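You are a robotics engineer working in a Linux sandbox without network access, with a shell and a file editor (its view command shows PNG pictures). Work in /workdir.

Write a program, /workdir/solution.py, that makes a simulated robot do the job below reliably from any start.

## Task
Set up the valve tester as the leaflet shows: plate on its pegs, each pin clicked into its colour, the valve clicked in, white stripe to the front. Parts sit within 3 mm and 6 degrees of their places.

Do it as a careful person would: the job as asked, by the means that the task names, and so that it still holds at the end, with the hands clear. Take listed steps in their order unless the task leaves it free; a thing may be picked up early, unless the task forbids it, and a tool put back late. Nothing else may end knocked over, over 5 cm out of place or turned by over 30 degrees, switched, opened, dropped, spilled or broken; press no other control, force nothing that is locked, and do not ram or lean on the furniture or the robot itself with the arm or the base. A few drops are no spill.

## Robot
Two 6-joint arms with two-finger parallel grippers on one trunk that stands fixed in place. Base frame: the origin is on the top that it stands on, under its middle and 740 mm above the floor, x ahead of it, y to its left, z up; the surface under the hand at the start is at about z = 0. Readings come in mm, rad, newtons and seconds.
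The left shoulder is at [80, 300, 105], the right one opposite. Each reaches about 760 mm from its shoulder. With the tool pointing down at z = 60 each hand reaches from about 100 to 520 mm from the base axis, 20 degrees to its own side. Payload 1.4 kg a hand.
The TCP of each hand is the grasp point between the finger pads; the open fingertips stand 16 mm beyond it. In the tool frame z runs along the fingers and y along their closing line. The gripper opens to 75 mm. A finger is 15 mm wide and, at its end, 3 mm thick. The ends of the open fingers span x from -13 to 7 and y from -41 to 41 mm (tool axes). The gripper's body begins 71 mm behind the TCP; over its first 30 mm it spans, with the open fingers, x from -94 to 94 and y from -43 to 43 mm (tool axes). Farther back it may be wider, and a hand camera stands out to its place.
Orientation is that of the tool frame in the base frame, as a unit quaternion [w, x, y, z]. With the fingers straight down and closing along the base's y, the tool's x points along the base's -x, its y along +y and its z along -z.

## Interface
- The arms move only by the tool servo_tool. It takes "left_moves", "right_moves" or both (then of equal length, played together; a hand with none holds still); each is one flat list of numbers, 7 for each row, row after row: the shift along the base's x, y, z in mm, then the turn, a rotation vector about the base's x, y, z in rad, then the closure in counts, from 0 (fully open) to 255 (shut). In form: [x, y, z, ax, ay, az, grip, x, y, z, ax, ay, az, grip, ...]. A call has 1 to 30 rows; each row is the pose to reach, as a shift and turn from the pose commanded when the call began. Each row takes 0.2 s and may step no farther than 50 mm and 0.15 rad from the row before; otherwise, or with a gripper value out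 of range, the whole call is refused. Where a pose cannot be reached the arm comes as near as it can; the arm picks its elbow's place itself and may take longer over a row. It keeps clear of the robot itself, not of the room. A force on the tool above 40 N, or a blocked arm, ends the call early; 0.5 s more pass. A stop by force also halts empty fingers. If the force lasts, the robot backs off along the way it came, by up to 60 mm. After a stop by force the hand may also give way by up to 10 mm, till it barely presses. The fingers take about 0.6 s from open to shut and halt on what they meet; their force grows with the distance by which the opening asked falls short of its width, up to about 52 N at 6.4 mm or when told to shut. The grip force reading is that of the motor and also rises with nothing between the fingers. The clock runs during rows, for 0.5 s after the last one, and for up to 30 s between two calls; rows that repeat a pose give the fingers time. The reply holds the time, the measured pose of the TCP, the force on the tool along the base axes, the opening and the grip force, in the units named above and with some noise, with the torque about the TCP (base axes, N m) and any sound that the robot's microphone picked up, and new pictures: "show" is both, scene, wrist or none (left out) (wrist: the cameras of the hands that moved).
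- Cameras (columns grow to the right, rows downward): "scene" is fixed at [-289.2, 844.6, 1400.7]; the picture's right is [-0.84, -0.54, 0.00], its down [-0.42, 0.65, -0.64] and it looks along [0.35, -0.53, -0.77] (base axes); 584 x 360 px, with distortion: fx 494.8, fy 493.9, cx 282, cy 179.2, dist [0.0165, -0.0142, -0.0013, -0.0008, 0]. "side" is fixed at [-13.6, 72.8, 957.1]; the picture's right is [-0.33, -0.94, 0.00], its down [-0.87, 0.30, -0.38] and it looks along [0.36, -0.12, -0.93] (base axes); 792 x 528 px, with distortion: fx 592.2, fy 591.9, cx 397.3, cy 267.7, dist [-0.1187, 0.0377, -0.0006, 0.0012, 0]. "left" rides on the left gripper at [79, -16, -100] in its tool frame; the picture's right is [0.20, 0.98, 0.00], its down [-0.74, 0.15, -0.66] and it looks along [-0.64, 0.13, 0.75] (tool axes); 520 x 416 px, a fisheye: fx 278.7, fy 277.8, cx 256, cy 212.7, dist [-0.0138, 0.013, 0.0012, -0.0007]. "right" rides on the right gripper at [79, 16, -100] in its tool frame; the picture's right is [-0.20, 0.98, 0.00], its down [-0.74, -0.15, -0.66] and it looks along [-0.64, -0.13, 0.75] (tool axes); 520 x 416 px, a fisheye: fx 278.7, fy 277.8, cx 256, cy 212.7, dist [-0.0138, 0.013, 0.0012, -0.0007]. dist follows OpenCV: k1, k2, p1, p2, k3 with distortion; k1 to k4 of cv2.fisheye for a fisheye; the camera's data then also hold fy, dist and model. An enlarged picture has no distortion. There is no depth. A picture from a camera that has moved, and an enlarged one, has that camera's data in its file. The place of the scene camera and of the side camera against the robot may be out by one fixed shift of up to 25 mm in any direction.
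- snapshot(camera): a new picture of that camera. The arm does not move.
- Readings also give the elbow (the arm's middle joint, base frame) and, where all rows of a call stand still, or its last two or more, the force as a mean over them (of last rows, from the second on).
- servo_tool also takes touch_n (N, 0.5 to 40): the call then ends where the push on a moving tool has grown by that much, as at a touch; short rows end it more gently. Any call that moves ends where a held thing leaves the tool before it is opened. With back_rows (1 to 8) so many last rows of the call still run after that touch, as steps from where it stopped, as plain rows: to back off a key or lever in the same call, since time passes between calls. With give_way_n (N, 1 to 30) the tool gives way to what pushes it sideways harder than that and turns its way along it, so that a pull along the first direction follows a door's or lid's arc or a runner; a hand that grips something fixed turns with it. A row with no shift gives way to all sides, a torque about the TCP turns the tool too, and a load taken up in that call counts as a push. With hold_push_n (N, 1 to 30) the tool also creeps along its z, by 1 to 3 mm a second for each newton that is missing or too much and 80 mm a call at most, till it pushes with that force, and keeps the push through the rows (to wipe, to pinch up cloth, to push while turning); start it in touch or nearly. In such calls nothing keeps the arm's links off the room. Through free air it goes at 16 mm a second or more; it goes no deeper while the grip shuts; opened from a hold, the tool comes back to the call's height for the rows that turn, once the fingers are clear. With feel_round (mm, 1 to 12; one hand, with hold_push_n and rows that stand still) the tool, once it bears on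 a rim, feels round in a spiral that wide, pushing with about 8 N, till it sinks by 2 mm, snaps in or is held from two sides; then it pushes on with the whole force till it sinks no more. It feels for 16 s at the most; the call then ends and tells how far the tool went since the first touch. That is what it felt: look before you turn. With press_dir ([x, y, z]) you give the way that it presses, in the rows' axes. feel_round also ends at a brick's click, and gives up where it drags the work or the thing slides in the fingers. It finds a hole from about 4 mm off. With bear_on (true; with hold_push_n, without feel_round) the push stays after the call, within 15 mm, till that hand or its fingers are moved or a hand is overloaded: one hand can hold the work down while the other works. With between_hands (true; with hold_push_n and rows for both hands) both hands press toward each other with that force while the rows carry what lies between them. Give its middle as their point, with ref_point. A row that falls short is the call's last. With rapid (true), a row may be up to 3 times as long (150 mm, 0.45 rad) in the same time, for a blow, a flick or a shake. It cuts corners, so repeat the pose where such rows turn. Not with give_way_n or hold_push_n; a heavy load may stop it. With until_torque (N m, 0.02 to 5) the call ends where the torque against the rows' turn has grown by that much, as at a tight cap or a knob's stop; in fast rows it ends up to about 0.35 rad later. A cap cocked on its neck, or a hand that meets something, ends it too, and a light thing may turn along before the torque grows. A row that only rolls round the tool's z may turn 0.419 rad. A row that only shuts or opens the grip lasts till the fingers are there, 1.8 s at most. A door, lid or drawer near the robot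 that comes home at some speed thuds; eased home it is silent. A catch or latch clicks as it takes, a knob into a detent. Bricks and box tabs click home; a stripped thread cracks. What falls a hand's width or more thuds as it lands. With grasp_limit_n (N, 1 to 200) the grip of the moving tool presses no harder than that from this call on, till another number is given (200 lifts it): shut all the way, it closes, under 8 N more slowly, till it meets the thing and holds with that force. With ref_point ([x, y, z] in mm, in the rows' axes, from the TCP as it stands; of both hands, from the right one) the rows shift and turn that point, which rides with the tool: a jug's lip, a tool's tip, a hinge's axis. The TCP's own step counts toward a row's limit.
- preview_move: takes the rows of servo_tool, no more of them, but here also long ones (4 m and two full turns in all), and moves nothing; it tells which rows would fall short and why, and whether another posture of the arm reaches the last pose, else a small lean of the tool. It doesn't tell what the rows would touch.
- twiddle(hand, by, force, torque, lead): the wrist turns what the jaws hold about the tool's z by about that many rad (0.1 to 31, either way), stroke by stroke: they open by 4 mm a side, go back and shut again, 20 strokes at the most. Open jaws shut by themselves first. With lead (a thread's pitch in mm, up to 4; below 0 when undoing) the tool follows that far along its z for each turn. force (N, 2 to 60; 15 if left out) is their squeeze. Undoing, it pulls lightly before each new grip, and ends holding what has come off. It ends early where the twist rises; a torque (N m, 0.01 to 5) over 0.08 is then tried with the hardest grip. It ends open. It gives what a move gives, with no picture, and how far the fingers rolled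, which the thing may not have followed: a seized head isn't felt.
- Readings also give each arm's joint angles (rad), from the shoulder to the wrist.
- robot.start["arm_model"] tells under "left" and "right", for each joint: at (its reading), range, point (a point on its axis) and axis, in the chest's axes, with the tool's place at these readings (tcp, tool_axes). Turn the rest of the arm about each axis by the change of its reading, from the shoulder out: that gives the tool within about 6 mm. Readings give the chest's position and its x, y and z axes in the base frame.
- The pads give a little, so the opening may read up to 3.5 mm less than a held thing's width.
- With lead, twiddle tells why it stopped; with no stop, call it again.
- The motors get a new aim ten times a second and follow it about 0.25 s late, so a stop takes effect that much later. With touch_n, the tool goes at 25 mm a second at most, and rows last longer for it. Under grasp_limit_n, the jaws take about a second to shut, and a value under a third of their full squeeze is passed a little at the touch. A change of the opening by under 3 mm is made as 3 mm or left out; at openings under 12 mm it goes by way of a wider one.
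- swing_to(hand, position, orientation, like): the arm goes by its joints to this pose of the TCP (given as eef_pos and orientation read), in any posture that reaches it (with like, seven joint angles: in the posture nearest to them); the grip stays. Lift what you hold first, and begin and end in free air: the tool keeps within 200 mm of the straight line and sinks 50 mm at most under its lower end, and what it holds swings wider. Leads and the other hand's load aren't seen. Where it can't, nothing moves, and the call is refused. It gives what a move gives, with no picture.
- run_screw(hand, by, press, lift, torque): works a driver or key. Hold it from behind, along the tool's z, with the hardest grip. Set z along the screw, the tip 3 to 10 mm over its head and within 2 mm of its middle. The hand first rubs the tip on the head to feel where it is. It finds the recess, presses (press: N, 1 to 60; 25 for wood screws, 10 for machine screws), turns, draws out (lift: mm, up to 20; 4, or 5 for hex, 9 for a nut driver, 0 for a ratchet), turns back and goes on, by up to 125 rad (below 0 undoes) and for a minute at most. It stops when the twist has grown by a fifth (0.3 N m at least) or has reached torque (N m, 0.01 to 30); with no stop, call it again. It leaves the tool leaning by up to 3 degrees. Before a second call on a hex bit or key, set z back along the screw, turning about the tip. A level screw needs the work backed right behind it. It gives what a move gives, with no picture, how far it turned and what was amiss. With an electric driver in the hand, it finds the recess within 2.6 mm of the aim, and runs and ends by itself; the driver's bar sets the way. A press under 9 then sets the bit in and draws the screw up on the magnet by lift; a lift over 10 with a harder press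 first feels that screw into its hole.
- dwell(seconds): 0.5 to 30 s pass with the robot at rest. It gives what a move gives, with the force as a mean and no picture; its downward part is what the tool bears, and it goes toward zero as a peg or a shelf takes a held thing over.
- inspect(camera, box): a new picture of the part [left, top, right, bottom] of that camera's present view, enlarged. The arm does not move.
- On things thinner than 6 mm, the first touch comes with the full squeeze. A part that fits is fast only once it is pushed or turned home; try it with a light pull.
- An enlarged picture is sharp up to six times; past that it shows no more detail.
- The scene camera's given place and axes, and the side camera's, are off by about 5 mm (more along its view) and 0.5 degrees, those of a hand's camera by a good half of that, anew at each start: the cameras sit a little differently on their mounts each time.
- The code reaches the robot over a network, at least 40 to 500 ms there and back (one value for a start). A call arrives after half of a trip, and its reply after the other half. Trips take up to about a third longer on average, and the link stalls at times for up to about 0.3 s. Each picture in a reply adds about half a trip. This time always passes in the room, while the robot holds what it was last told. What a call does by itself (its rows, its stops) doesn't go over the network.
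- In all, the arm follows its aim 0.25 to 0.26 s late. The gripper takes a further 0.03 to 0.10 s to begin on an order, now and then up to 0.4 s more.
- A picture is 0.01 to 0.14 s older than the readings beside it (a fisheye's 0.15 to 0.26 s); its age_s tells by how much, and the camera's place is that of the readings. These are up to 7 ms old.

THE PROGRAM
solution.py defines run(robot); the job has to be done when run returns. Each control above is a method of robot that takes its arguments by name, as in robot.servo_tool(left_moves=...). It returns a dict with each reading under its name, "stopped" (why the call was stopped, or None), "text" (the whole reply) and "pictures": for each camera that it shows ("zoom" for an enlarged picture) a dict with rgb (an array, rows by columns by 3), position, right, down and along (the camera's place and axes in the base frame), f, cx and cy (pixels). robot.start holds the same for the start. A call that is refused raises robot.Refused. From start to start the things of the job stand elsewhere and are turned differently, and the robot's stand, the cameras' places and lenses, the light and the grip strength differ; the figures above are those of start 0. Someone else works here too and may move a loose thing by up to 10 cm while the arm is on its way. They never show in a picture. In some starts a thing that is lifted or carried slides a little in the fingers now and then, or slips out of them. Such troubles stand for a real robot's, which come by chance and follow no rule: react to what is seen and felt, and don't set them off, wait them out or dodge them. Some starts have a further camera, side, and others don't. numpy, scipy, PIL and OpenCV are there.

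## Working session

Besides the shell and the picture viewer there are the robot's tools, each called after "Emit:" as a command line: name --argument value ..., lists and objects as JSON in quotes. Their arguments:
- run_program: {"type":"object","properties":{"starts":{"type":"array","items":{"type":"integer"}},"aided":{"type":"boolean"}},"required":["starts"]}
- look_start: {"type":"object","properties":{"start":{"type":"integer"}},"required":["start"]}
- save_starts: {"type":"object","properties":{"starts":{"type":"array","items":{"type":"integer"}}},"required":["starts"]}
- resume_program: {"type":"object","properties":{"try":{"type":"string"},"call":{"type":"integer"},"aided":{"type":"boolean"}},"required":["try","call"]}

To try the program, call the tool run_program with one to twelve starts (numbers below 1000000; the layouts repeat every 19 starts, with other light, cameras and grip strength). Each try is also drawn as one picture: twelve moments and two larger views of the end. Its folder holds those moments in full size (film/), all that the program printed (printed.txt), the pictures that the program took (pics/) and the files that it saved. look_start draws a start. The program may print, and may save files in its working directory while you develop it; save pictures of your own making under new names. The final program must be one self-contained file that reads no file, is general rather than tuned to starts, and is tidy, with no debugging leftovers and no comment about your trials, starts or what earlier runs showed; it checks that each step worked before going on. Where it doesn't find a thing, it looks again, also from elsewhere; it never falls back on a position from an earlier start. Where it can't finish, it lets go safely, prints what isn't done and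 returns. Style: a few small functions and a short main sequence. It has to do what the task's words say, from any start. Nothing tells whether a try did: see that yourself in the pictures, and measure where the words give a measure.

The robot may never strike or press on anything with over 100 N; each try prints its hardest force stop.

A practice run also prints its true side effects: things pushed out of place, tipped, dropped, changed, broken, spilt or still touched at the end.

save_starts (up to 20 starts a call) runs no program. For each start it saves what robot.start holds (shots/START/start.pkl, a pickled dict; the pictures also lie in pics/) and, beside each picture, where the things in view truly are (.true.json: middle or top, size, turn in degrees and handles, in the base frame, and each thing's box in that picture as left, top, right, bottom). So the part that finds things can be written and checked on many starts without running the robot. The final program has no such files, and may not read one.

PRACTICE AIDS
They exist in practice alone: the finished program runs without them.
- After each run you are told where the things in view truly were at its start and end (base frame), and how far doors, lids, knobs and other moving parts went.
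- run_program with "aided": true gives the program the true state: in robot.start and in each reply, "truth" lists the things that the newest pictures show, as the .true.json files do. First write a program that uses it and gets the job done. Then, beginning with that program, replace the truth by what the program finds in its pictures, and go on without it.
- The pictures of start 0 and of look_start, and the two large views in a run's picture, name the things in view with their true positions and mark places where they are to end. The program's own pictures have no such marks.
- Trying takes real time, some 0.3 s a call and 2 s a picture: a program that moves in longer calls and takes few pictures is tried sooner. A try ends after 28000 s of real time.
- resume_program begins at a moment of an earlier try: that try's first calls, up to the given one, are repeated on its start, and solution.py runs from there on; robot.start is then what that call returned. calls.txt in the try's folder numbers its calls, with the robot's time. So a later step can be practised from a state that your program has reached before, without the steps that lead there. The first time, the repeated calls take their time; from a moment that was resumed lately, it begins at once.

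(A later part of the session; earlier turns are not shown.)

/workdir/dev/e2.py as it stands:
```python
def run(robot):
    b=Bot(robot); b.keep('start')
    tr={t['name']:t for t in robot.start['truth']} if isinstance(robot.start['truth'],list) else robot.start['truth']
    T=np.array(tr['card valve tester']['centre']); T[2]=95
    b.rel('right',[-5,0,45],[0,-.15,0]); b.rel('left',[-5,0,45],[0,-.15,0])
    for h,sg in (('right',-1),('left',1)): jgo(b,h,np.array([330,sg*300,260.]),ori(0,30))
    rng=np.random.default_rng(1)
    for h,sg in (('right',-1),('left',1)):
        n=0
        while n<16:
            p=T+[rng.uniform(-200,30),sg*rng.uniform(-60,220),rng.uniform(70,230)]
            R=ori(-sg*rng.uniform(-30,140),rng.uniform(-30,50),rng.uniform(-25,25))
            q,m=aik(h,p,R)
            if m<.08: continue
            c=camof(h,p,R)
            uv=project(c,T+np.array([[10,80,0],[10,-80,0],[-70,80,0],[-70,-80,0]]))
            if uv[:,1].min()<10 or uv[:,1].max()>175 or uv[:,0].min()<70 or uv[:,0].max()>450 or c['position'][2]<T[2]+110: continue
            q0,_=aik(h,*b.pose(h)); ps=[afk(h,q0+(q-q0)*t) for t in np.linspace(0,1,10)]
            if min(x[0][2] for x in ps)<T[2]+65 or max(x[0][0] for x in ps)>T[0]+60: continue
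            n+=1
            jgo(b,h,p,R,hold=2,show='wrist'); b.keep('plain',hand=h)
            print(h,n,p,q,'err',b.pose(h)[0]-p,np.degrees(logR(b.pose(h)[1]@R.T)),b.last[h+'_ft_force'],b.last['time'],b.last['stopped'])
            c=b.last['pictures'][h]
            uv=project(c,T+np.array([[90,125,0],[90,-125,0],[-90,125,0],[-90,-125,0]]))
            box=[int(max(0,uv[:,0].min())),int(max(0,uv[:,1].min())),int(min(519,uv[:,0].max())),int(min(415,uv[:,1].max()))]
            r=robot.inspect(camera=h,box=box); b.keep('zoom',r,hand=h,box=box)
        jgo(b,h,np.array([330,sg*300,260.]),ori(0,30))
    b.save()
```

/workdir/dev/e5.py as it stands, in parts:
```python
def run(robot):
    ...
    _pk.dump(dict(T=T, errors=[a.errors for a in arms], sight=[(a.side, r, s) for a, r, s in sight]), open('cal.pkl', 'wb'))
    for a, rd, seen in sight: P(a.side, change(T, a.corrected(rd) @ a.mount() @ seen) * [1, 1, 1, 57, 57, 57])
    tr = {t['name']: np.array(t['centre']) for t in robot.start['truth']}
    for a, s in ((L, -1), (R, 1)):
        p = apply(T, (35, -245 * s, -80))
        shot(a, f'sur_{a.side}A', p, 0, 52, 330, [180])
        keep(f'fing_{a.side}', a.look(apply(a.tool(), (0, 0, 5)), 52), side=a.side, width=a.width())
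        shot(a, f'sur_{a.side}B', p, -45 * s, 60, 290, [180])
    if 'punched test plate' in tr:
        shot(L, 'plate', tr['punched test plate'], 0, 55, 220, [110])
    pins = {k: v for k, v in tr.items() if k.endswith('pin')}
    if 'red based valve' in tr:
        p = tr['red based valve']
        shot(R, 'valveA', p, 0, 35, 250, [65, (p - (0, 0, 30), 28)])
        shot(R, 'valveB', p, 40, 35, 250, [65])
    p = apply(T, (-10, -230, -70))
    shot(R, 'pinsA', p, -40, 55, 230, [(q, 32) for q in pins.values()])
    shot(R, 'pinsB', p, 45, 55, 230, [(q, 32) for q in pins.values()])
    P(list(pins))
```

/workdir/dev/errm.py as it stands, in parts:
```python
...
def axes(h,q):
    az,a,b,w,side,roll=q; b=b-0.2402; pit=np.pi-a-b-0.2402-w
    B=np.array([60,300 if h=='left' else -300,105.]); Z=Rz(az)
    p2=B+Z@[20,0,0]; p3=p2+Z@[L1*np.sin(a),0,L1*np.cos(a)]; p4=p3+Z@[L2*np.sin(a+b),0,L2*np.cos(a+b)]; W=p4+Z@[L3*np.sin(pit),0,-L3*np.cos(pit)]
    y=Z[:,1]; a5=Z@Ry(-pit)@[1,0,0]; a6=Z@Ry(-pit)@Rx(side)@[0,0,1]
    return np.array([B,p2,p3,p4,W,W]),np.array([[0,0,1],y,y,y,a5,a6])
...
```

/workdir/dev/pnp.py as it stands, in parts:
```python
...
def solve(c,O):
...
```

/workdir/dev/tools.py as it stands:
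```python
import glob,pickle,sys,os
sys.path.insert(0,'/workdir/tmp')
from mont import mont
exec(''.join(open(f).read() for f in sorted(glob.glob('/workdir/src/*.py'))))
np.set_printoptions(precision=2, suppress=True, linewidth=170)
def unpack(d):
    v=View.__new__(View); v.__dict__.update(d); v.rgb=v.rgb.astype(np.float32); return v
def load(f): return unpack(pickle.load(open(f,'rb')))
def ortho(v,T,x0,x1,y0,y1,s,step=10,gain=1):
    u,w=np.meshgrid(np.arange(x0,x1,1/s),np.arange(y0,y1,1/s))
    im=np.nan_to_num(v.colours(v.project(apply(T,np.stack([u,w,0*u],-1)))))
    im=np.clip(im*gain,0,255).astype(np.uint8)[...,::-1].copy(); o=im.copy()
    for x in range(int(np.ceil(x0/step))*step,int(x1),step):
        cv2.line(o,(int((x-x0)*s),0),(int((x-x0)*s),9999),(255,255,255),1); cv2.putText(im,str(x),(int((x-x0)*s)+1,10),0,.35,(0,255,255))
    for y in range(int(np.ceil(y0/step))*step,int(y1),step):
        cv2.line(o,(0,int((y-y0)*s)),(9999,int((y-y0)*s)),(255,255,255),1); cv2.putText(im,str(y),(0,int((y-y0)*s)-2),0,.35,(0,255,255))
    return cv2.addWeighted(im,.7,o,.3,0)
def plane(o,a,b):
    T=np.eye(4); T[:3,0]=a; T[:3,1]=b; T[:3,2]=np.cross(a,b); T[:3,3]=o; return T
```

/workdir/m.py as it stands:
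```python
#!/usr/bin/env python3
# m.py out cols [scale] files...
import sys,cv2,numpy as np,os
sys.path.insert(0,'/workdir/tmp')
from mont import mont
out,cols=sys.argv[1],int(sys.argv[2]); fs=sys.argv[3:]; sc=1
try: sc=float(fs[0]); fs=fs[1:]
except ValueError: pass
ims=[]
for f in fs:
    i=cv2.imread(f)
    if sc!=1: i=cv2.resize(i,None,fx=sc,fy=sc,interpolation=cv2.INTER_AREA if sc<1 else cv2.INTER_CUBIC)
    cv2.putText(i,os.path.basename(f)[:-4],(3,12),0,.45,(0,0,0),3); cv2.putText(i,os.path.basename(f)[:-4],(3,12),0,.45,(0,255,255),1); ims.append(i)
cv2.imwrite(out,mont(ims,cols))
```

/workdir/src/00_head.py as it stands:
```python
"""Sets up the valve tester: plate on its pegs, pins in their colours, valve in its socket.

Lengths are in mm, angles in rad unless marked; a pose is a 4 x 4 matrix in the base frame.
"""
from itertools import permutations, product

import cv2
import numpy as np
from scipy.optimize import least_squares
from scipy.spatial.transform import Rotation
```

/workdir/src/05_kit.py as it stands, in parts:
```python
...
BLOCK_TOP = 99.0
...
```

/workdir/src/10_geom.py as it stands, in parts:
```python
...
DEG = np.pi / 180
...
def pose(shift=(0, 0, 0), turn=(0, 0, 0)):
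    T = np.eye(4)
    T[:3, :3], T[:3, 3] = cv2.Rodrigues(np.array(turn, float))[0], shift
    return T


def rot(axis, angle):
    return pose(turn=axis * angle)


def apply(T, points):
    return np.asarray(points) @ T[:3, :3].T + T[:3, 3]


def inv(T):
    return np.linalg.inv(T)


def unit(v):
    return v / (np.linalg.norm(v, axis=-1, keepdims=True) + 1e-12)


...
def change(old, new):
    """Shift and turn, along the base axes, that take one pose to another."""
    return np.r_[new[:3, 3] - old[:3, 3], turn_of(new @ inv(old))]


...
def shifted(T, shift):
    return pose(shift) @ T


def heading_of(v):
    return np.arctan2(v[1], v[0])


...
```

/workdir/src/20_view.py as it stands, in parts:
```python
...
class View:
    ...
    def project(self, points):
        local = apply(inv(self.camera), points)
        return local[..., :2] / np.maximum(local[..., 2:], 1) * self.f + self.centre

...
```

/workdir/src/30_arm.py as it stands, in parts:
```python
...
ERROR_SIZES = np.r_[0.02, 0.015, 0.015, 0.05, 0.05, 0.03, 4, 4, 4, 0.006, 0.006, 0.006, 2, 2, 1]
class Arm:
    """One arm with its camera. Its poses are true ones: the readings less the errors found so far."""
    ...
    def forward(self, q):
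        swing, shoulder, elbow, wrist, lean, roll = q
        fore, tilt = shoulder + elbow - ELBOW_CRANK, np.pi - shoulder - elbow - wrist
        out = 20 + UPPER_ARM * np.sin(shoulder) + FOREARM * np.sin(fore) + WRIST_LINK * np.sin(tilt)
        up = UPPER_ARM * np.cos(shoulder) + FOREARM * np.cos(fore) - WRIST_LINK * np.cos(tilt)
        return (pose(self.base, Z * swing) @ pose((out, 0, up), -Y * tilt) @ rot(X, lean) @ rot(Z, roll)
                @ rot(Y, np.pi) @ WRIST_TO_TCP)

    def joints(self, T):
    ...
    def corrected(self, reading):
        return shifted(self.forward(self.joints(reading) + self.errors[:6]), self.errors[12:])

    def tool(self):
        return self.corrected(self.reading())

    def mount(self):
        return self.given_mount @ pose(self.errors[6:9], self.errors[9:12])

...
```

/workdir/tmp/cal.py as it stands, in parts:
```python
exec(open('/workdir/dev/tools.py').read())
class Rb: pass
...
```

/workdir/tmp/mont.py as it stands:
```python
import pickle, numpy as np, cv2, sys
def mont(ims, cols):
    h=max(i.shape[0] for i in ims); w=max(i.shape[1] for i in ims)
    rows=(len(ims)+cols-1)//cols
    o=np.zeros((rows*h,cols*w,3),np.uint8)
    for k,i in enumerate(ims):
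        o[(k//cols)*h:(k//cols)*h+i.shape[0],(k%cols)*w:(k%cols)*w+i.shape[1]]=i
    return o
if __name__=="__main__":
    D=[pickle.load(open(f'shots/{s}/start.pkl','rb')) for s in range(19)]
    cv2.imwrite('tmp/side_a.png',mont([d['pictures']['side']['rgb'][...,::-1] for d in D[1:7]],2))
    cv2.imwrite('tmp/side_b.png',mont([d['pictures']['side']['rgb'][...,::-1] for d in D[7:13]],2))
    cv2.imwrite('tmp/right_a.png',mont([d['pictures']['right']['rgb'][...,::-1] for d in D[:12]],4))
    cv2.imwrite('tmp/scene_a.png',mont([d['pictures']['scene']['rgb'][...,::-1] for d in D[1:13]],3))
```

View /workdir/tmp/a.png

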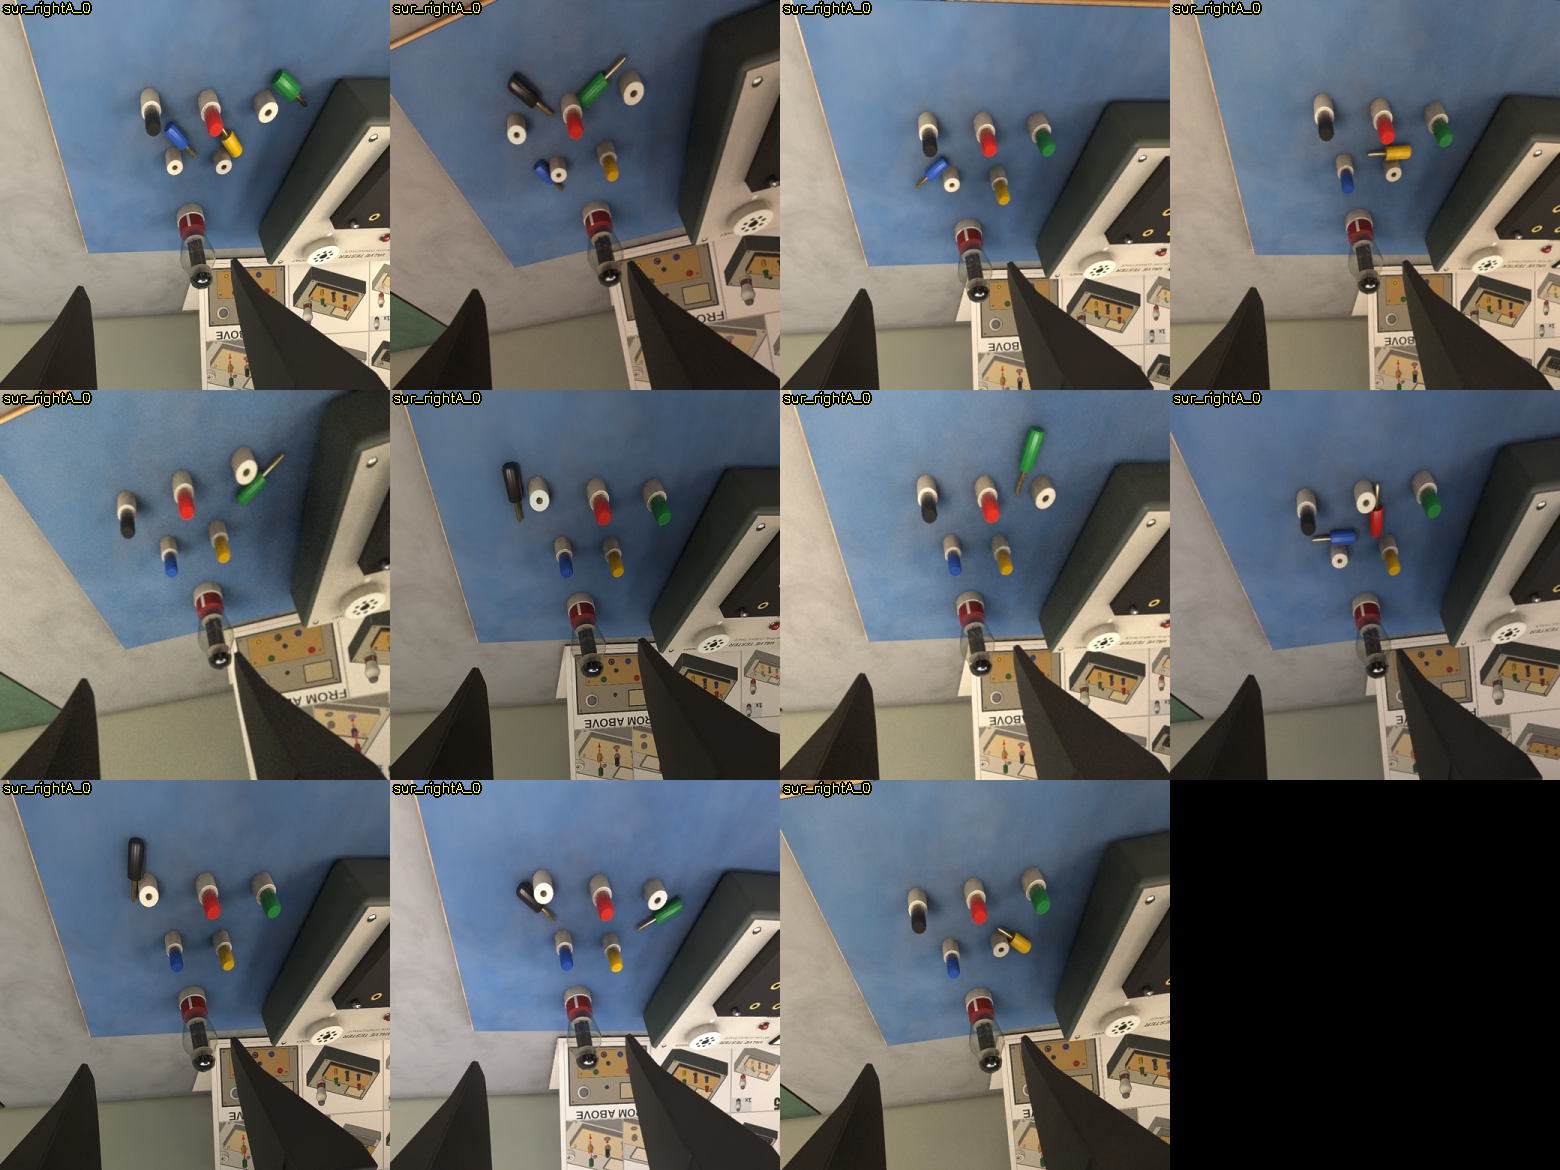

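```bash
cd /workdir && d=$(dirname $(grep -l none runs/008*/out.txt)); echo $d; cat $d/out.txt; ./m.py tmp/a.png 3 0.8 $d/cal_left[0-4]_0.png $d/sur_leftA_0.png
```

```text
runs/008_start28
[12] none left 0
[16] none left 1
[19] none left 2
[23] none left 3
[64] left [ 0.65  0.14  0.05 -0.    0.02  0.18]
[64] left [-0.67  0.02 -0.13 -0.05 -0.02 -0.21]
[64] right [-0.69  0.32 -0.1  -0.07 -0.04  0.33]
[64] right [-0.2   0.13  0.48 -0.04  0.02  0.05]
[64] right [ 0.6  -0.54  0.13  0.   -0.01 -0.22]
[64] right [ 0.66 -0.55  0.02  0.1   0.14 -0.18]
[64] right [-0.9   1.17 -0.07  0.09 -0.04  0.2 ]
[64] right [ 0.49 -0.52 -0.55  0.03 -0.02 -0.1 ]
[105] ['red pin', 'blue pin', 'black pin', 'green pin', 'yellow pin']
```

View /workdir/tmp/a.png

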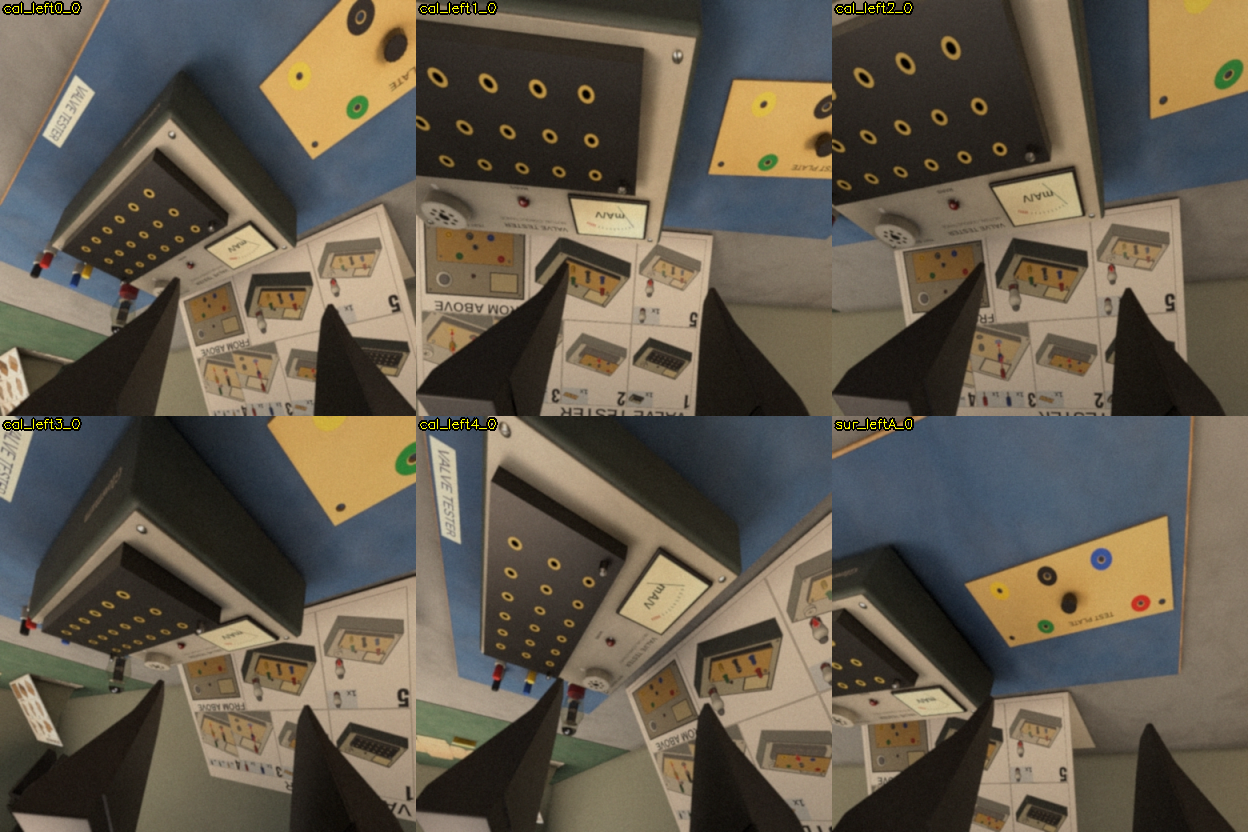

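```bash
cd /workdir && cat >> dev/tools.py <<'E'
def runs(pat): return sorted(glob.glob('/workdir/runs/'+pat), key=lambda s:(s.split('/')[-1][:3], int(s.split('start')[-1])))
class Rb: pass
def cal(d):
    c=pickle.load(open(d+'/cal.pkl','rb')); rb=Rb(); rb.start=pickle.load(open(d+'/start.pkl','rb'))
    arms={s:Arm(rb,s) for s in ('left','right')}
    for a,e in zip(arms.values(),c['errors']): a.errors=e
    tr={t['name']:t for t in rb.start['truth']}
    return arms,c,tr
def reload(d,name,arms):
    v=load(f'{d}/{name}.pkl'); a=arms[v.side]; v.tool=a.corrected(v.reading); v.camera=v.tool@a.mount(); return v
E
cat > tmp/c.py <<'E'
exec(open('/workdir/dev/tools.py').read())
for d in runs('008*'):
    if not os.path.exists(d+'/cal.pkl'): continue
    arms,c,tr=cal(d); T=c['T']; tc=np.array(tr['card valve tester']['centre'])
    off=T[:3,3]-(tc[0]-42.5,tc[1],99)
    v=reload(d,'sur_rightB_0',arms); hsv=cv2.cvtColor(cv2.GaussianBlur(v.rgb,(0,0),1)/255,cv2.COLOR_RGB2HSV)
    s=''
    for k in ('red','yellow','green','blue','black'):
        t=tr[k+' pin']; p=np.array(t['centre'])+off
        if p[2]>25: p[2]=46
        else: continue
        u=v.project(p).astype(int); s+=f' {k[:3]}{hsv[u[1],u[0]]*[1,100,100]//1}'
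    u=v.project(apply(T,(-90,-260,-88))).astype(int); s+=f' board{hsv[u[1],u[0]]*[1,100,100]//1}'
    print(d[-4:],off,np.degrees(heading_of(T[:,0])).round(1),s.replace('.','').replace('  ',' '))
print(tr['card valve tester'],tr['punched test plate'],tr['red based valve'],tr['blue job board'])
E
python3 tmp/c.py
```

```text
art1 [-7.49 -3.    0.  ] -1.0  red[232 16 53] bla[213 29 65] board[211 34 70]
art2 [3.82 3.24 0.  ] 0.7  red[ 2 78 39] yel[41 94 62] board[215 30 47]
art3 [-2.07 -0.18  0.  ] -0.1  red[351 44 38] yel[43 95 56] gre[133 52 39] blu[220 67 31] board[211 33 50]
art4 [-2.05  7.82  0.  ] 1.8  red[ 3 74 57] yel[42 93 73] blu[221 67 45] bla[218  6 13] board[209 29 69]
rt25 [9.86 7.11 0.  ] 1.1  red[ 1 76 55] yel[41 92 60] gre[126 51 58] bla[226 11 12] board[213 31 59]
rt26 [-1.22  8.56  0.  ] 1.7  red[ 1 77 61] gre[124 53 59] blu[222 65 44] bla[325  1 14] board[212 28 60]
rt28 [-2.54  3.22  0.  ] 0.1  red[ 2 76 47] yel[44 95 72] blu[218 67 32] bla[194 15 11] board[207 29 62]
rt48 [0.36 1.69 0.  ] 0.4  yel[42 93 62] gre[133 52 46] bla[256 14 11] board[215 35 54]
rt51 [3.07 4.52 0.  ] 1.4  red[ 2 79 67] yel[43 95 78] gre[130 55 56] blu[220 71 43] board[213 36 55]
rt52 [ 2.48 -5.28  0.  ] -1.3  red[340 37 48] yel[43 84 81] blu[220 53 50] board[216 37 66]
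rt72 [ 8.07 -8.49  0.  ] -1.4  red[214 24 58] gre[185 25 48] blu[211 30 62] bla[213 26 64] board[211 29 67]
{'name': 'card valve tester', 'centre': [362.0, -25.0, 58.0], 'size': [250.0, 180.0, 94.0], 'yaw': -90.0, 'tilt': 0, 'foot_top_z': [11.0, 105.0]} {'name': 'punched test plate', 'centre': [364.0, 248.0, 21.0], 'size': [190.0, 84.0, 19.0], 'yaw': 104.0, 'tilt': 0, 'foot_top_z': [11.0, 30.0]} {'name': 'red based valve', 'centre': [422.0, -250.0, 67.0], 'size': [42.0, 41.0, 109.0], 'yaw': -65.0, 'tilt': 0, 'foot_top_z': [12.0, 121.0]} {'name': 'blue job board', 'centre': [357.0, -25.0, 16.0], 'size': [740.0, 280.0, 31.0], 'yaw': -90.0, 'tilt': 0, 'foot_top_z': [0.0, 31.0]}
```

```bash
cd /workdir && cat > src/22_fit.py <<'E'

# ---------------------------------------------------------------- fitting shapes to pictures
# A shape is a list of convex pieces (corners, paint); a paint tells how well colours suit it, 0 to 1.

def ramp(value, low, high):
    return np.clip((value - low) / (high - low), 0, 1)


def hsv(colours):
    flat = cv2.cvtColor(np.nan_to_num(colours).reshape(-1, 1, 3).astype(np.float32) / 255, cv2.COLOR_RGB2HSV)
    return flat.T.reshape(3, *colours.shape[:-1])


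def hue_paint(hue, leeway, saturation):
    def paint(colours):
        h, s, v = hsv(colours)
        return (ramp(abs((h - hue + 180) % 360 - 180), 1.6 * leeway, leeway)
                * ramp(s, saturation - 0.08, saturation + 0.08) * ramp(v, 0.08, 0.14))
    return paint


def dark(colours):
    _, s, v = hsv(colours)
    return ramp(v * (1 + s), 0.55, 0.3)


def pale(colours):
    _, s, v = hsv(colours)
    return ramp(s, 0.45, 0.3) * ramp(v, 0.2, 0.35)


def lathe(profile, at=(0, 0)):
    """Corners of a round piece from its (radius, height) pairs."""
    angles = np.arange(0, 360, 10) * DEG
    return np.array([(at[0] + r * np.cos(a), at[1] + r * np.sin(a), z) for r, z in profile for a in angles])


def brick(*spans):
    return np.array(list(product(*spans)), float)


def outline(corners, eye):
    """Points along a piece's outline as seen from the eye, and unit steps out of it across the view."""
    sight = unit(corners.mean(0) - eye)
    right = unit(np.cross(sight, (0.6, 0.48, 0.64)))
    rays = (corners - eye) / ((corners - eye) @ sight)[:, None]
    flat = 300 * rays @ np.c_[right, np.cross(sight, right)]
    loop = cv2.convexHull(flat.astype(np.float32), returnPoints=False).ravel()
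    loop = np.r_[loop, loop[0]]
    run = np.r_[0, np.cumsum(np.linalg.norm(np.diff(flat[loop], axis=0), axis=1) + 1e-6)]
    count = int(np.clip(run[-1] / 2, 24, 80))
    places = np.interp((np.arange(count) + 0.5) / count * run[-1], run, np.arange(len(loop)))
    first = places.astype(int)
    a, b = corners[loop[first]], corners[loop[first + 1]]
    points = a + (b - a) * (places - first)[:, None]
    return points, unit(np.cross(b - a, points - eye))


def edges(shape, view, T, offsets):
    """For each outline point: how it moves across with the pose, and how clear an edge lies at each offset."""
    eye = apply(inv(T), view.camera[:3, 3])
    pixel = np.linalg.norm(eye) / view.f
    stride = int(round(max(1.2 * pixel / (offsets[1] - offsets[0]), 1)))
    wider = (np.arange(len(offsets) + 6 * stride) - 3 * stride) * (offsets[1] - offsets[0]) + offsets[0]
    levers, clearness = [], []
    for corners, paint in shape:
        points, out = outline(corners, eye)
        colours = view.colours(view.project(apply(T, points[:, None] + out[:, None] * wider[:, None])))

        def at(values, shift):
            return values[:, (3 + shift) * stride:][:, :len(offsets)]
        jump = np.linalg.norm((colours[:, 2 * stride:] - colours[:, :-2 * stride])
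                              / (colours[:, 2 * stride:] + colours[:, :-2 * stride] + 50), axis=2)
        jump = np.pad(np.nan_to_num(jump), ((0, 0), (stride, stride)))
        peaks = at(jump * (jump >= maximum_filter1d(jump, 2 * stride + 1)), 0)
        suits = 1
        if paint:
            suits = paint(colours)
            suits = np.maximum(at(suits, -2), at(suits, -3)) * (1 - 0.6 * at(suits, 2))
        levers.append(np.c_[out, np.cross(points, out)])
        clearness.append(suits * peaks**2 / (peaks**2 + 0.04**2))
    return np.vstack(levers), np.vstack(clearness)


def fit(shape, views, start, spread, reach=5.0):
    """The pose that lays a shape's outline on the edges seen, and the share of it that finds an edge.

    The spread tells how far the start may be out, along and about its own axes.
    """
    spread = np.maximum(spread, 1e-6)
    chance, step = np.random.default_rng(0), np.zeros(6)
    finest = max(1.0, *(4 * np.linalg.norm(v.camera[:3, 3] - start[:3, 3]) / v.f for v in views))
    for turn, reach in enumerate(np.geomspace(max(reach, finest), finest, 4)):
        offsets, T = np.linspace(-reach, reach, 61), start @ pose(step[:3], step[3:])
        levers, clearness = map(np.vstack, zip(*(edges(shape, view, T, offsets) for view in views)))
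        near = np.exp(-0.5 * (np.subtract.outer(offsets, offsets) / (reach / 10))**2)
        support = np.pad(np.minimum(clearness @ near, 1), ((0, 0), (1, 1)))

        def score(moves):
            columns = np.clip(np.rint(moves @ levers.T * 30 / reach).astype(int) + 31, 0, 62)
            return support[np.arange(len(levers)), columns].mean(1)
        move = np.zeros(6)
        for scale in (1.0, 0.5, 0.25) if turn == 0 else ():
            trials = move + chance.normal(size=(600, 6)) * spread * scale * (np.arange(600) > 0)[:, None]
            move = trials[np.argmax(score(trials) - 0.004 * ((trials / spread)**2).sum(1))]
        for width in reach * np.array([0.25, 0.2, 0.15, 0.12, 0.1, 0.1]):
            pull = clearness * np.exp(-0.5 * ((offsets - (levers @ move)[:, None]) / width)**2)
            targets, weights = pull @ offsets / (pull.sum(1) + 1e-9), pull.max(1) / (4 * width)**2
            move = np.linalg.solve(levers.T * weights @ levers + np.diag(spread**-2),
                                   levers.T * weights @ targets - step / spread**2)
        step = step + move
    return start @ pose(step[:3], step[3:]), score(move[None])[0]

E
sed -i 's/^from scipy.optimize import least_squares/from scipy.ndimage import maximum_filter1d\nfrom scipy.optimize import least_squares/' src/00_head.py
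cat >> dev/tools.py <<'E'
def overlay(v,items,crop=None,gain=1,size=None):
    im=np.clip(np.nan_to_num(v.rgb)*gain,0,255).astype(np.uint8)[...,::-1].copy(); k=1; o=np.zeros(2)
    if crop is not None:
        c=v.project(np.array(crop[0],float)); r=crop[1]*v.f/np.linalg.norm(v.camera[:3,3]-crop[0]); size=size or 520; k=size/2/r; o=c-r
        im=cv2.warpAffine(im,np.array([[k,0,-o[0]*k],[0,k,-o[1]*k]]),(size,size),flags=cv2.INTER_CUBIC)
    for j,(shape,T) in enumerate(items):
        eye=apply(inv(T),v.camera[:3,3])
        for corners,_ in shape:
            p,out=outline(corners,eye)
            for u in (v.project(apply(T,p))-o)*k: cv2.circle(im,(int(u[0]*16),int(u[1]*16)),16,[(255,0,255),(0,255,0),(255,255,0)][j%3],-1,cv2.LINE_AA,4)
    return im
def true_pose(T,tr,name):
    tc=np.array(tr['card valve tester']['centre']); t=tr[name]
    return T@pose(np.array(t['centre'])-(tc[0]-42.5,tc[1],BLOCK_TOP),Z*(t['yaw']+90)*DEG)
E
cat > tmp/f1.py <<'E'
exec(open('/workdir/dev/tools.py').read())
import time
RED,GREEN,BLUE,YELLOW=hue_paint(0,16,.5),hue_paint(135,30,.35),hue_paint(222,14,.5),hue_paint(48,12,.55)
PA=dict(red=RED,green=GREEN,blue=BLUE,yellow=YELLOW,black=dark)
SL=dict(blue=(-26,39),red=(26,65),yellow=(-26,-65),green=(26,-39),black=(-26,-13))
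PLATE=[(brick((-42,42),(-95,95),(0,3)),None)]+[(lathe([(9.5,3)],SL[k]),PA[k]) for k in SL]+[(lathe([(3.4,3)],(30,y)),None) for y in(-85,85)]
ims=[]
for d in runs('008*'):
    if not os.path.exists(d+'/cal.pkl'): continue
    arms,c,tr=cal(d); T=c['T']
    p=true_pose(T,tr,'punched test plate')@pose((0,0,-10))
    vs=[reload(d,n,arms) for n in('plate_0','sur_leftA_0','sur_leftB_0')]
    t0=time.time(); s=''
    for v in vs:
        q,sc=fit(PLATE,[v],p,(4,4,4,.01,.01,.02),12)
        q,sc=fit(PLATE,[v],q,(4,4,4,.03,.03,.02),3)
        s+=f'{change(p,q)*[1,1,1,57,57,57]} {sc:.2f} '
        if v is vs[0]: ims.append(overlay(v,[(PLATE,q)]))
    print(d[-4:],s,round(time.time()-t0,1))
cv2.imwrite('tmp/a.png',mont(ims[:6],3))
E
python3 tmp/f1.py
```

```text
art1 [-7.9   1.06  1.62  0.64  0.39 -0.27] 0.57 [-7.52  1.61 -0.69  0.63  0.11 -0.64] 0.65 [-8.31  1.57  2.36  0.68  0.43 -0.5 ] 0.56  0.4
art2 [-2.99  1.98  1.82  0.49  0.36  0.07] 0.55 [-3.34  2.04  0.97  0.5   0.43 -0.16] 0.59 [-3.38  2.75  1.08  0.47  0.2  -0.23] 0.62  0.3
art3 [-6.38  1.06  2.06  0.59  0.62 -0.06] 0.73 [-7.92  1.49  0.85  0.64  0.8  -0.31] 0.73 [-6.88  1.23  1.63  0.72  0.84 -0.33] 0.73  0.4
art4 [-5.45  1.    2.7   0.27  0.32  0.21] 0.47 [-5.78  1.21  1.28 -0.32  0.14  0.1 ] 0.59 [-5.83  0.84  2.24  0.43  0.36 -0.15] 0.61  0.3
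rt25 [-3.14  1.47  2.57  0.95  0.44 -0.1 ] 0.70 [-4.86  3.34  1.76  0.84  0.58 -0.08] 0.71 [-4.74  2.6   2.26  0.94  0.87 -0.35] 0.70  0.4
rt26 [-6.68  1.23  0.71  0.44  0.83 -0.  ] 0.67 [-6.97  2.48  0.37  0.35  0.98 -0.07] 0.66 [-6.57  1.55  0.88  0.51  1.12 -0.37] 0.67  0.4
rt28 [-5.72 -0.32  4.26  0.47  0.21  0.25] 0.53 [-5.33  0.08  3.7  -0.07  0.71 -0.41] 0.54 [-2.37 -2.01  5.13  0.4   0.41 -0.31] 0.53  0.4
rt48 [-6.39  2.31  1.09  0.71  0.79 -0.06] 0.68 [-6.66  3.03  0.91  0.79  0.73 -0.33] 0.66 [-5.8   3.87  0.98  0.66  0.8  -0.32] 0.71  0.4
rt51 [-7.1   1.61  0.77  0.58  0.79 -0.11] 0.72 [-7.76  1.65  0.26  0.48  0.96 -0.41] 0.60 [-7.57  1.94  0.51  0.78  1.03 -0.44] 0.70  0.4
rt52 [-6.89  2.78  2.09  0.61  0.44 -0.03] 0.65 [-7.56  3.19  1.54  0.56  0.46  0.  ] 0.74 [-6.8   3.47  1.44  0.71  0.23 -0.33] 0.74  0.4
rt72 [-5.34  1.23  2.1   0.5   0.24 -0.41] 0.65 [-6.26  1.81  1.77  0.57  0.33 -0.68] 0.67 [-5.81  1.71  2.24  0.51  0.49 -0.75] 0.67  0.3
```

View /workdir/tmp/a.png

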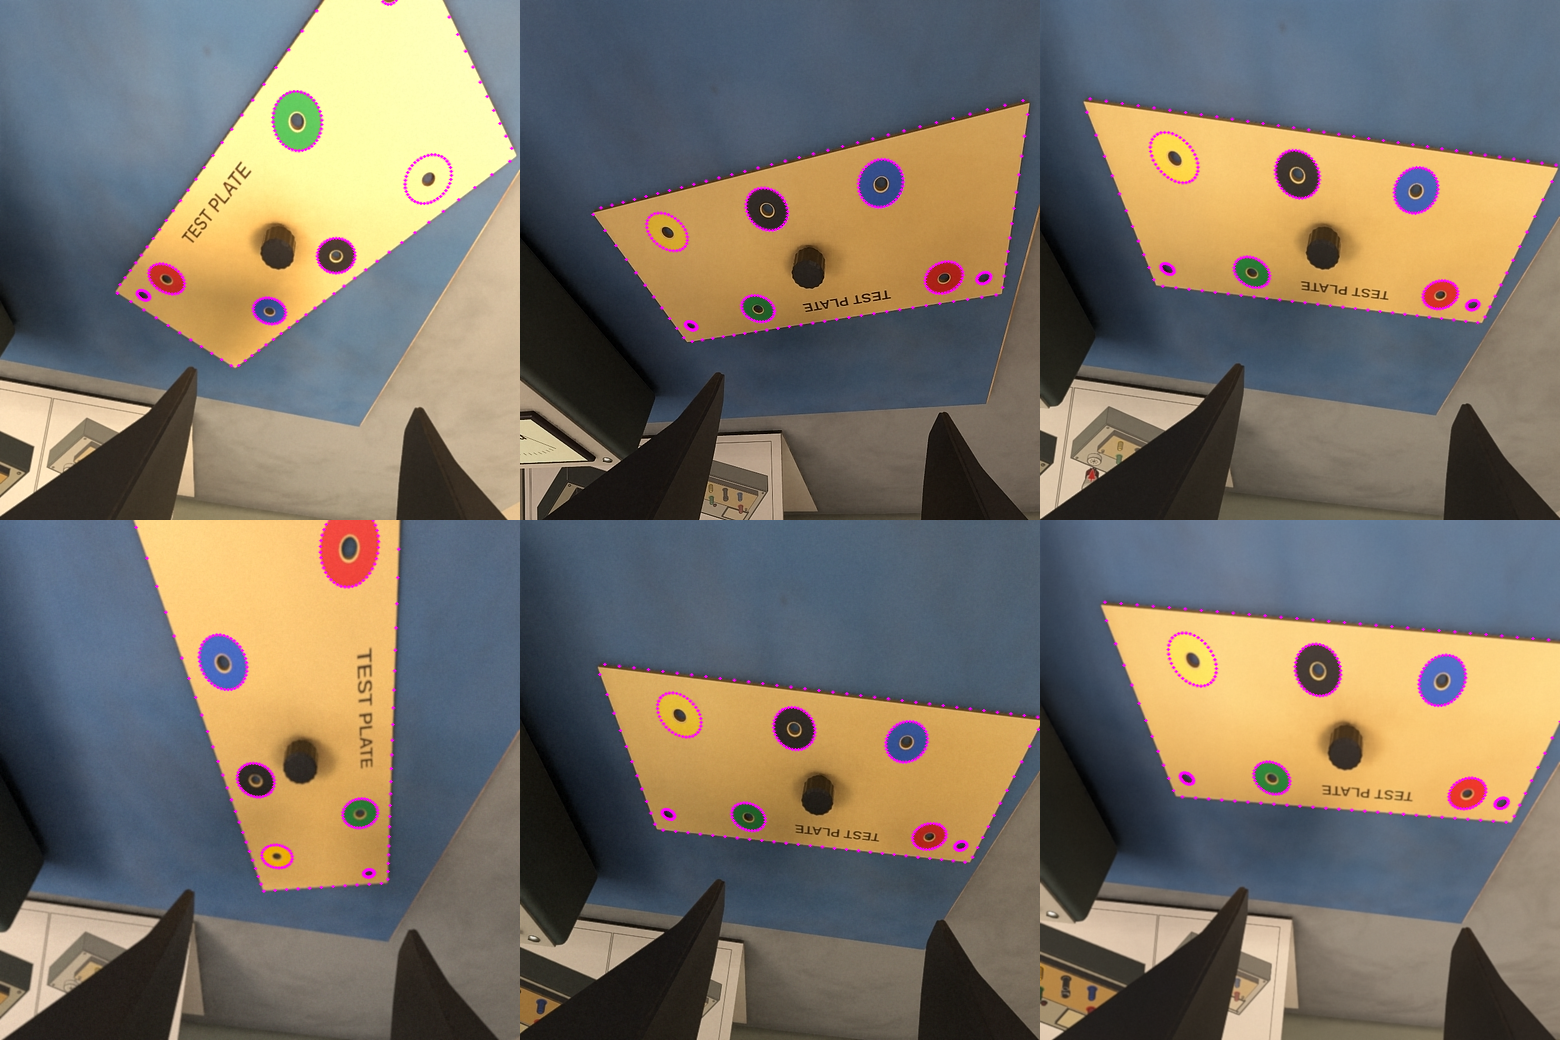

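```bash
cd /workdir && cat > tmp/sag.py <<'E'
exec(open('/workdir/dev/tools.py').read())
RED,GREEN,BLUE,YELLOW=hue_paint(0,16,.5),hue_paint(135,30,.35),hue_paint(222,14,.5),hue_paint(48,12,.55)
PA=dict(red=RED,green=GREEN,blue=BLUE,yellow=YELLOW,black=dark)
SL=dict(blue=(-26,39),red=(26,65),yellow=(-26,-65),green=(26,-39),black=(-26,-13))
PLATE=[(brick((-42,42),(-95,95),(3,)),None)]+[(lathe([(9.5,3)],SL[k]),PA[k]) for k in SL]+[(lathe([(3.4,3)],(30,y)),None) for y in(-85,85)]
D=[]
for d in runs('008*'):
    if not os.path.exists(d+'/cal.pkl'): continue
    arms,c,tr=cal(d); T=c['T']
    p=true_pose(T,tr,'punched test plate')@pose((0,0,-10)); rel=inv(T)@p
    S=[(s,arms[s].joints(r),seen,np.eye(4),0) for s,r,seen in c['sight']]
    for n in('plate_0','sur_leftA_0','sur_leftB_0'):
        v=reload(d,n,arms)
        q,sc=fit(PLATE,[v],p,(4,4,4,.01,.01,.02),12)
        q,sc=fit(PLATE,[v],q,(4,4,4,.03,.03,.02),3)
        S.append(('left',arms['left'].joints(v.reading),inv(v.camera)@q,rel,1))
    D.append((arms,T,S))
pickle.dump([([ (a.base,a.given_mount,a.errors) for a in arms.values()],T,S) for arms,T,S in D],open('tmp/sag.pkl','wb'))
E
python3 tmp/sag.py; cat > tmp/sag2.py <<'E'
exec(open('/workdir/dev/tools.py').read())
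D=pickle.load(open('tmp/sag.pkl','rb'))
A=Arm.__new__(Arm)
def res(x,g,d):
    arms,T,S=d; T=pose((x[0],x[1],99+g[0]),Z*x[2]); r=[]
    E=x[3:33].reshape(2,15)*ERROR_SIZES
    for s,q,seen,rel,isp in S:
        i=int(s=='right'); e=E[i]; A.base=arms[i][0]
        fore,tilt=q[1]+q[2]-.24,np.pi-q[1]-q[2]-q[3]
        sg=np.array([0,g[1]*np.sin(q[1])+g[2]*np.sin(fore)+g[3]*np.sin(tilt)+g[10],g[4]*np.sin(fore)+g[5]*np.sin(tilt)+g[11],g[6]*np.sin(tilt)+g[12],g[7]*np.sin(q[4]),0])*DEG
        C=shifted(A.forward(q+e[:6]+sg),e[12:])@arms[i][1]@pose(e[6:9],e[9:12])
        W=T if not isp else T@pose((g[8]+x[33]*.3,x[34]*.3,g[9]))@rel@rot(Z,x[35]*.3*DEG)
        r.append(change(W,C@seen)/((.5,.5,.5,.002,.002,.002)))
    return np.r_[np.ravel(r),x[3:]]
X0=[np.r_[d[1][:2,3],heading_of(d[1][:,0]),np.ravel([a[2]/ERROR_SIZES for a in d[0]]),0,0,0] for d in D]
def solve(free):
    g=np.zeros(13); xs=[x.copy() for x in X0]; pr=np.array([10,3,3,3,3,3,3,3,10,10,3,3,3.])*np.where(np.isin(range(13),free),1,1e-5)
    for it in range(5):
        H=np.diag(pr**-2); b=-g/pr**2; st=[]
        for x,d in zip(xs,D):
            r=res(x,g,d); Jx=np.array([(res(x+1e-4*e,g,d)-r)/1e-4 for e in np.eye(36)]).T; Jg=np.array([(res(x,g+1e-4*e,d)-r)/1e-4 for e in np.eye(13)]).T
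            Pn=np.linalg.pinv(Jx); Q=Jg-Jx@Pn@Jg; H+=Q.T@Q; b-=Q.T@r; st.append((Pn,r,Jg))
        dg=np.linalg.solve(H,b); g+=dg
        for x,(Pn,r,Jg) in zip(xs,st): x-=Pn@(r+Jg@dg)
    R=[res(x,g,d) for x,d in zip(xs,D)]
    rr=np.vstack([r[:-33].reshape(-1,6) for r in R])*(.5,.5,.5,.115,.115,.115)
    print(free,'cost',sum((r**2).sum() for r in R).round(),'g',g,'\n  sd',np.sqrt(np.diag(np.linalg.inv(H))),'rms',rr.std(0))
    E=np.vstack([x[3:33].reshape(2,15) for x in xs])*ERROR_SIZES*np.r_[[57]*6,1,1,1,57,57,57,1,1,1]
    print('  mean',E.mean(0),'\n  std ',E.std(0)); return xs
solve([0,8,9]); solve([0,8,9,10,11,12]); xs=solve(list(range(13))); solve([0,1,2,4,8,9,10,11,12])
print(np.degrees([x[2] for x in xs]))
E
python3 tmp/sag2.py
```

```text
[0, 8, 9] cost 2152.0 g [-0.35  0.    0.    0.    0.    0.    0.   -0.   -8.15  1.23 -0.    0.    0.  ] 
  sd [0.57 0.   0.   0.   0.   0.   0.   0.   0.32 0.13 0.   0.   0.  ] rms [0.55 0.5  0.56 0.23 0.17 0.16]
  mean [ 0.46 -0.14  0.25  1.11 -0.07 -1.02  0.95  2.42 -0.33  0.07 -0.11 -0.06  0.    0.    0.  ] 
  std  [0.89 0.31 0.43 1.78 1.48 2.26 1.26 1.79 3.43 0.19 0.15 0.16 0.55 2.22 0.26]
[0, 8, 9, 10, 11, 12] cost 2146.0 g [-0.59  0.    0.    0.    0.    0.    0.   -0.   -8.17  1.21 -0.16  0.31  1.03] 
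  sd [0.61 0.   0.   0.   0.   0.   0.   0.   0.32 0.13 0.19 0.21 0.6 ] rms [0.54 0.5  0.57 0.23 0.17 0.16]
  mean [ 0.46 -0.    0.    0.04 -0.07 -1.02  0.95  2.38 -0.3   0.07 -0.11 -0.06  0.   -0.    0.  ] 
  std  [0.89 0.31 0.43 1.78 1.48 2.26 1.26 1.78 3.43 0.19 0.15 0.16 0.55 2.22 0.26]
[0, 1, 2, 3, 4, 5, 6, 7, 8, 9, 10, 11, 12] cost 1608.0 g [-3.41  0.86  0.25  1.22 -0.21 -1.07  1.36 -0.22 -7.15  1.94 -1.42  1.78  0.22] 
  sd [0.98 0.04 0.78 0.15 0.75 0.2  0.14 0.07 0.32 0.2  0.82 1.02 0.65] rms [0.48 0.47 0.51 0.19 0.11 0.16]
  mean [ 0.38 -0.01  0.01  0.01 -0.1  -0.98  0.79  1.07  0.36 -0.   -0.06 -0.02  0.   -0.    0.  ] 
  std  [0.9  0.3  0.37 1.76 1.45 2.25 1.31 1.79 3.39 0.19 0.22 0.22 0.53 2.65 0.27]
[0, 1, 2, 4, 8, 9, 10, 11, 12] cost 1957.0 g [ 0.18  0.4  -0.02  0.    0.85  0.    0.    0.   -8.3   1.3  -0.47 -0.29  1.13] 
  sd [0.88 0.03 0.7  0.   0.67 0.   0.   0.   0.32 0.14 0.71 0.87 0.63] rms [0.5  0.46 0.51 0.22 0.16 0.16]
  mean [ 0.37 -0.   -0.    0.05 -0.06 -1.03  1.01  2.65 -0.53  0.12 -0.12 -0.07  0.    0.   -0.  ] 
  std  [0.89 0.27 0.37 1.79 1.48 2.26 1.24 1.81 3.38 0.19 0.17 0.17 0.53 2.93 0.26]
[-1.2   0.32 -0.4   1.44  0.65  1.42  0.13  0.24  1.28 -1.46 -1.59]
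```

```bash
cd /workdir && sed -i 's/tc\[0\]-42.5/tc[0]-35/' dev/tools.py && cat >> dev/tools.py <<'E'
def tune(build,params,cases,steps,rounds=3):
    """cases: [views,T,spread]; coordinate search on the fit score"""
    params=dict(params)
    def total(p,upd=False):
        s=0
        for c in cases:
            T,sc=fit(build(p,*c[3:]),c[0],c[1],c[2],1.5); s+=sc
            if upd: c[1]=T
        return s/len(cases)
    for r in range(rounds):
        total(params,True)
        for k,st in steps.items():
            ds=np.array([-2,-1,0,1,2])*st/1.6**r
            sc=np.array([total({**params,k:params[k]+d}) for d in ds]); w=np.exp((sc-sc.max())/(.25*np.ptp(sc)+1e-9)); params[k]=round(float(params[k]+w@ds/w.sum()),2)
        print(params,round(total(params),3),flush=True)
    return params
E
cat > tmp/f2.py <<'E'
exec(open('/workdir/dev/tools.py').read())
RED,GREEN,BLUE,YELLOW=hue_paint(0,16,.5),hue_paint(135,30,.35),hue_paint(222,14,.5),hue_paint(48,12,.55)
PA=dict(red=RED,green=GREEN,blue=BLUE,yellow=YELLOW,black=dark)
def pin(p,k): return [(lathe([(p['r'],0),(p['r'],24-p['c']),(p['rt'],24)]),PA[k]),(lathe([(p['s'],0),(p['s'],-19+p['cone']),(p['st'],-19)]),None)]
p0=dict(r=6,c=1.5,rt=5,s=2,cone=2.5,st=.6)
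ims=[];cases=[]
for d in runs('008*'):
    if not os.path.exists(d+'/cal.pkl'): continue
    arms,c,tr=cal(d); T=c['T']
    names=[k for k in tr if k.endswith('pin')]
    for i,n in enumerate(names):
        if tr[n]['centre'][2]>25: continue
        k=n.split()[0]; p=true_pose(T,tr,n)
        vs=[reload(d,f'pins{w}_{i}',arms) for w in 'AB']
        best=max((fit(pin(p0,k),vs,p@rot(Z,a*np.pi/2)@rot(Y,np.pi/2)@pose((0,0,-2.5)),(2,4,4,.05,.03,0),8)+(a,) for a in range(4)),key=lambda t:t[1])
        q=best[0]; print(d[-4:],k,best[2],round(best[1],2),apply(q,(0,0,2.5))-p[:3,3],'dip',np.degrees(q[2,2]).round(1),end=' | ')
        for v in vs:
            q1,sc=fit(pin(p0,k),[v],q,(2,2,2,.02,.02,0),3); print(q1[:3,3]-q[:3,3],round(sc,2),end=' ')
            ims.append(overlay(v,[(pin(p0,k),q1)],(q[:3,3],26),size=390,gain=1.2))
            if sc>.55: cases.append([[v],q1,(1,1,1,.02,.02,0),k])
        print()
cv2.imwrite('tmp/a.png',mont(ims[:16],4))
tune(pin,p0,cases[:12],dict(r=.1,c=.4,rt=.3,s=.1,cone=.4,st=.2),2)
E
python3 tmp/f2.py
```

```text
art1 blue 0 0.08 [-2.31  0.88 -0.29] dip 0.0 | [-0.57 -0.46 -0.25] 0.12 [-0.74 -0.32 -0.39] 0.07 
art1 green 2 0.12 [2.12 0.86 0.41] dip 0.1 | [0.02 0.4  0.23] 0.14 [-0.74  0.12  0.  ] 0.14 
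art1 yellow 3 0.12 [ 2.33 -0.3   0.62] dip -0.1 | [ 0.57 -0.11  0.32] 0.11 [0.05 0.21 0.23] 0.11 
art2 blue 0 0.29 [2.97 0.28 1.36] dip -0.5 | [-0.58 -1.39  0.76] 0.4 [-0.18 -0.05  0.23] 0.47 
art2 black 2 0.31 [2.71 0.09 0.43] dip -0.2 | [-0.3  -2.43  1.79] 0.59 [-0.17 -0.16  0.63] 0.41 
art2 green 2 0.57 [ 1.62 -0.7   3.63] dip -0.5 | [ 0.06 -0.07 -0.45] 0.56 [-0.06 -0.17  0.25] 0.69 
art3 black 1 0.09 [ 3.29 -2.34 -0.04] dip 0.2 | [ 0.04 -0.   -0.03] 0.14 [ 0.3  -0.93 -0.23] 0.09 
art4 green 1 0.14 [-1.53  0.13 -0.46] dip 0.3 | [ 0.28 -0.8   0.2 ] 0.14 [-0.4   0.    0.06] 0.16 
rt25 blue 3 0.09 [0.49 2.46 0.2 ] dip -0.1 | [-0.1   0.01 -0.06] 0.09 [-0.09  0.1  -0.01] 0.1 
rt26 yellow 2 0.14 [ 2.27 -1.1   1.18] dip -0.4 | [ 0.09  0.05 -0.03] 0.16 [ 0.55 -0.63 -0.32] 0.15 
rt28 green 3 0.16 [ 3.88 -1.27  0.84] dip -0.0 | [ 0.04  0.06 -0.01] 0.15 [ 1.08 -0.46  0.29] 0.15 
rt48 red 2 0.11 [ 3.92 -1.77  0.61] dip 0.1 | [-0.66  1.32 -0.66] 0.16 [ 0.66 -0.3   0.02] 0.13 
rt48 blue 0 0.11 [ 1.99 -1.12  0.25] dip 0.2 | [-0.58 -0.6  -0.06] 0.1 [ 0.28 -0.12  0.06] 0.12 
rt51 black 2 0.27 [ 0.65 -0.19  0.94] dip 0.3 | [-0.03 -1.94  0.7 ] 0.44 [ 0.01 -0.07  0.23] 0.44 
rt52 black 3 0.11 [ 1.02 -0.36  0.07] dip -0.0 | [ 0.41 -0.47  0.39] 0.08 [0.   0.1  0.02] 0.13 
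rt52 green 3 0.12 [2.16 0.41 0.23] dip 0.1 | [ 0.43 -0.1   0.29] 0.11 [0.33 0.11 0.07] 0.17 
rt72 yellow 2 0.25 [ 3.6  -1.95  1.64] dip 0.4 | [ 0.2   0.03 -0.53] 0.47 [0.33 0.37 0.35] 0.29 
{'r': 6.0, 'c': 1.56, 'rt': 4.99, 's': 1.97, 'cone': 2.17, 'st': 0.65} 0.623
{'r': 6.01, 'c': 1.77, 'rt': 4.97, 's': 1.96, 'cone': 1.96, 'st': 0.63} 0.626
```

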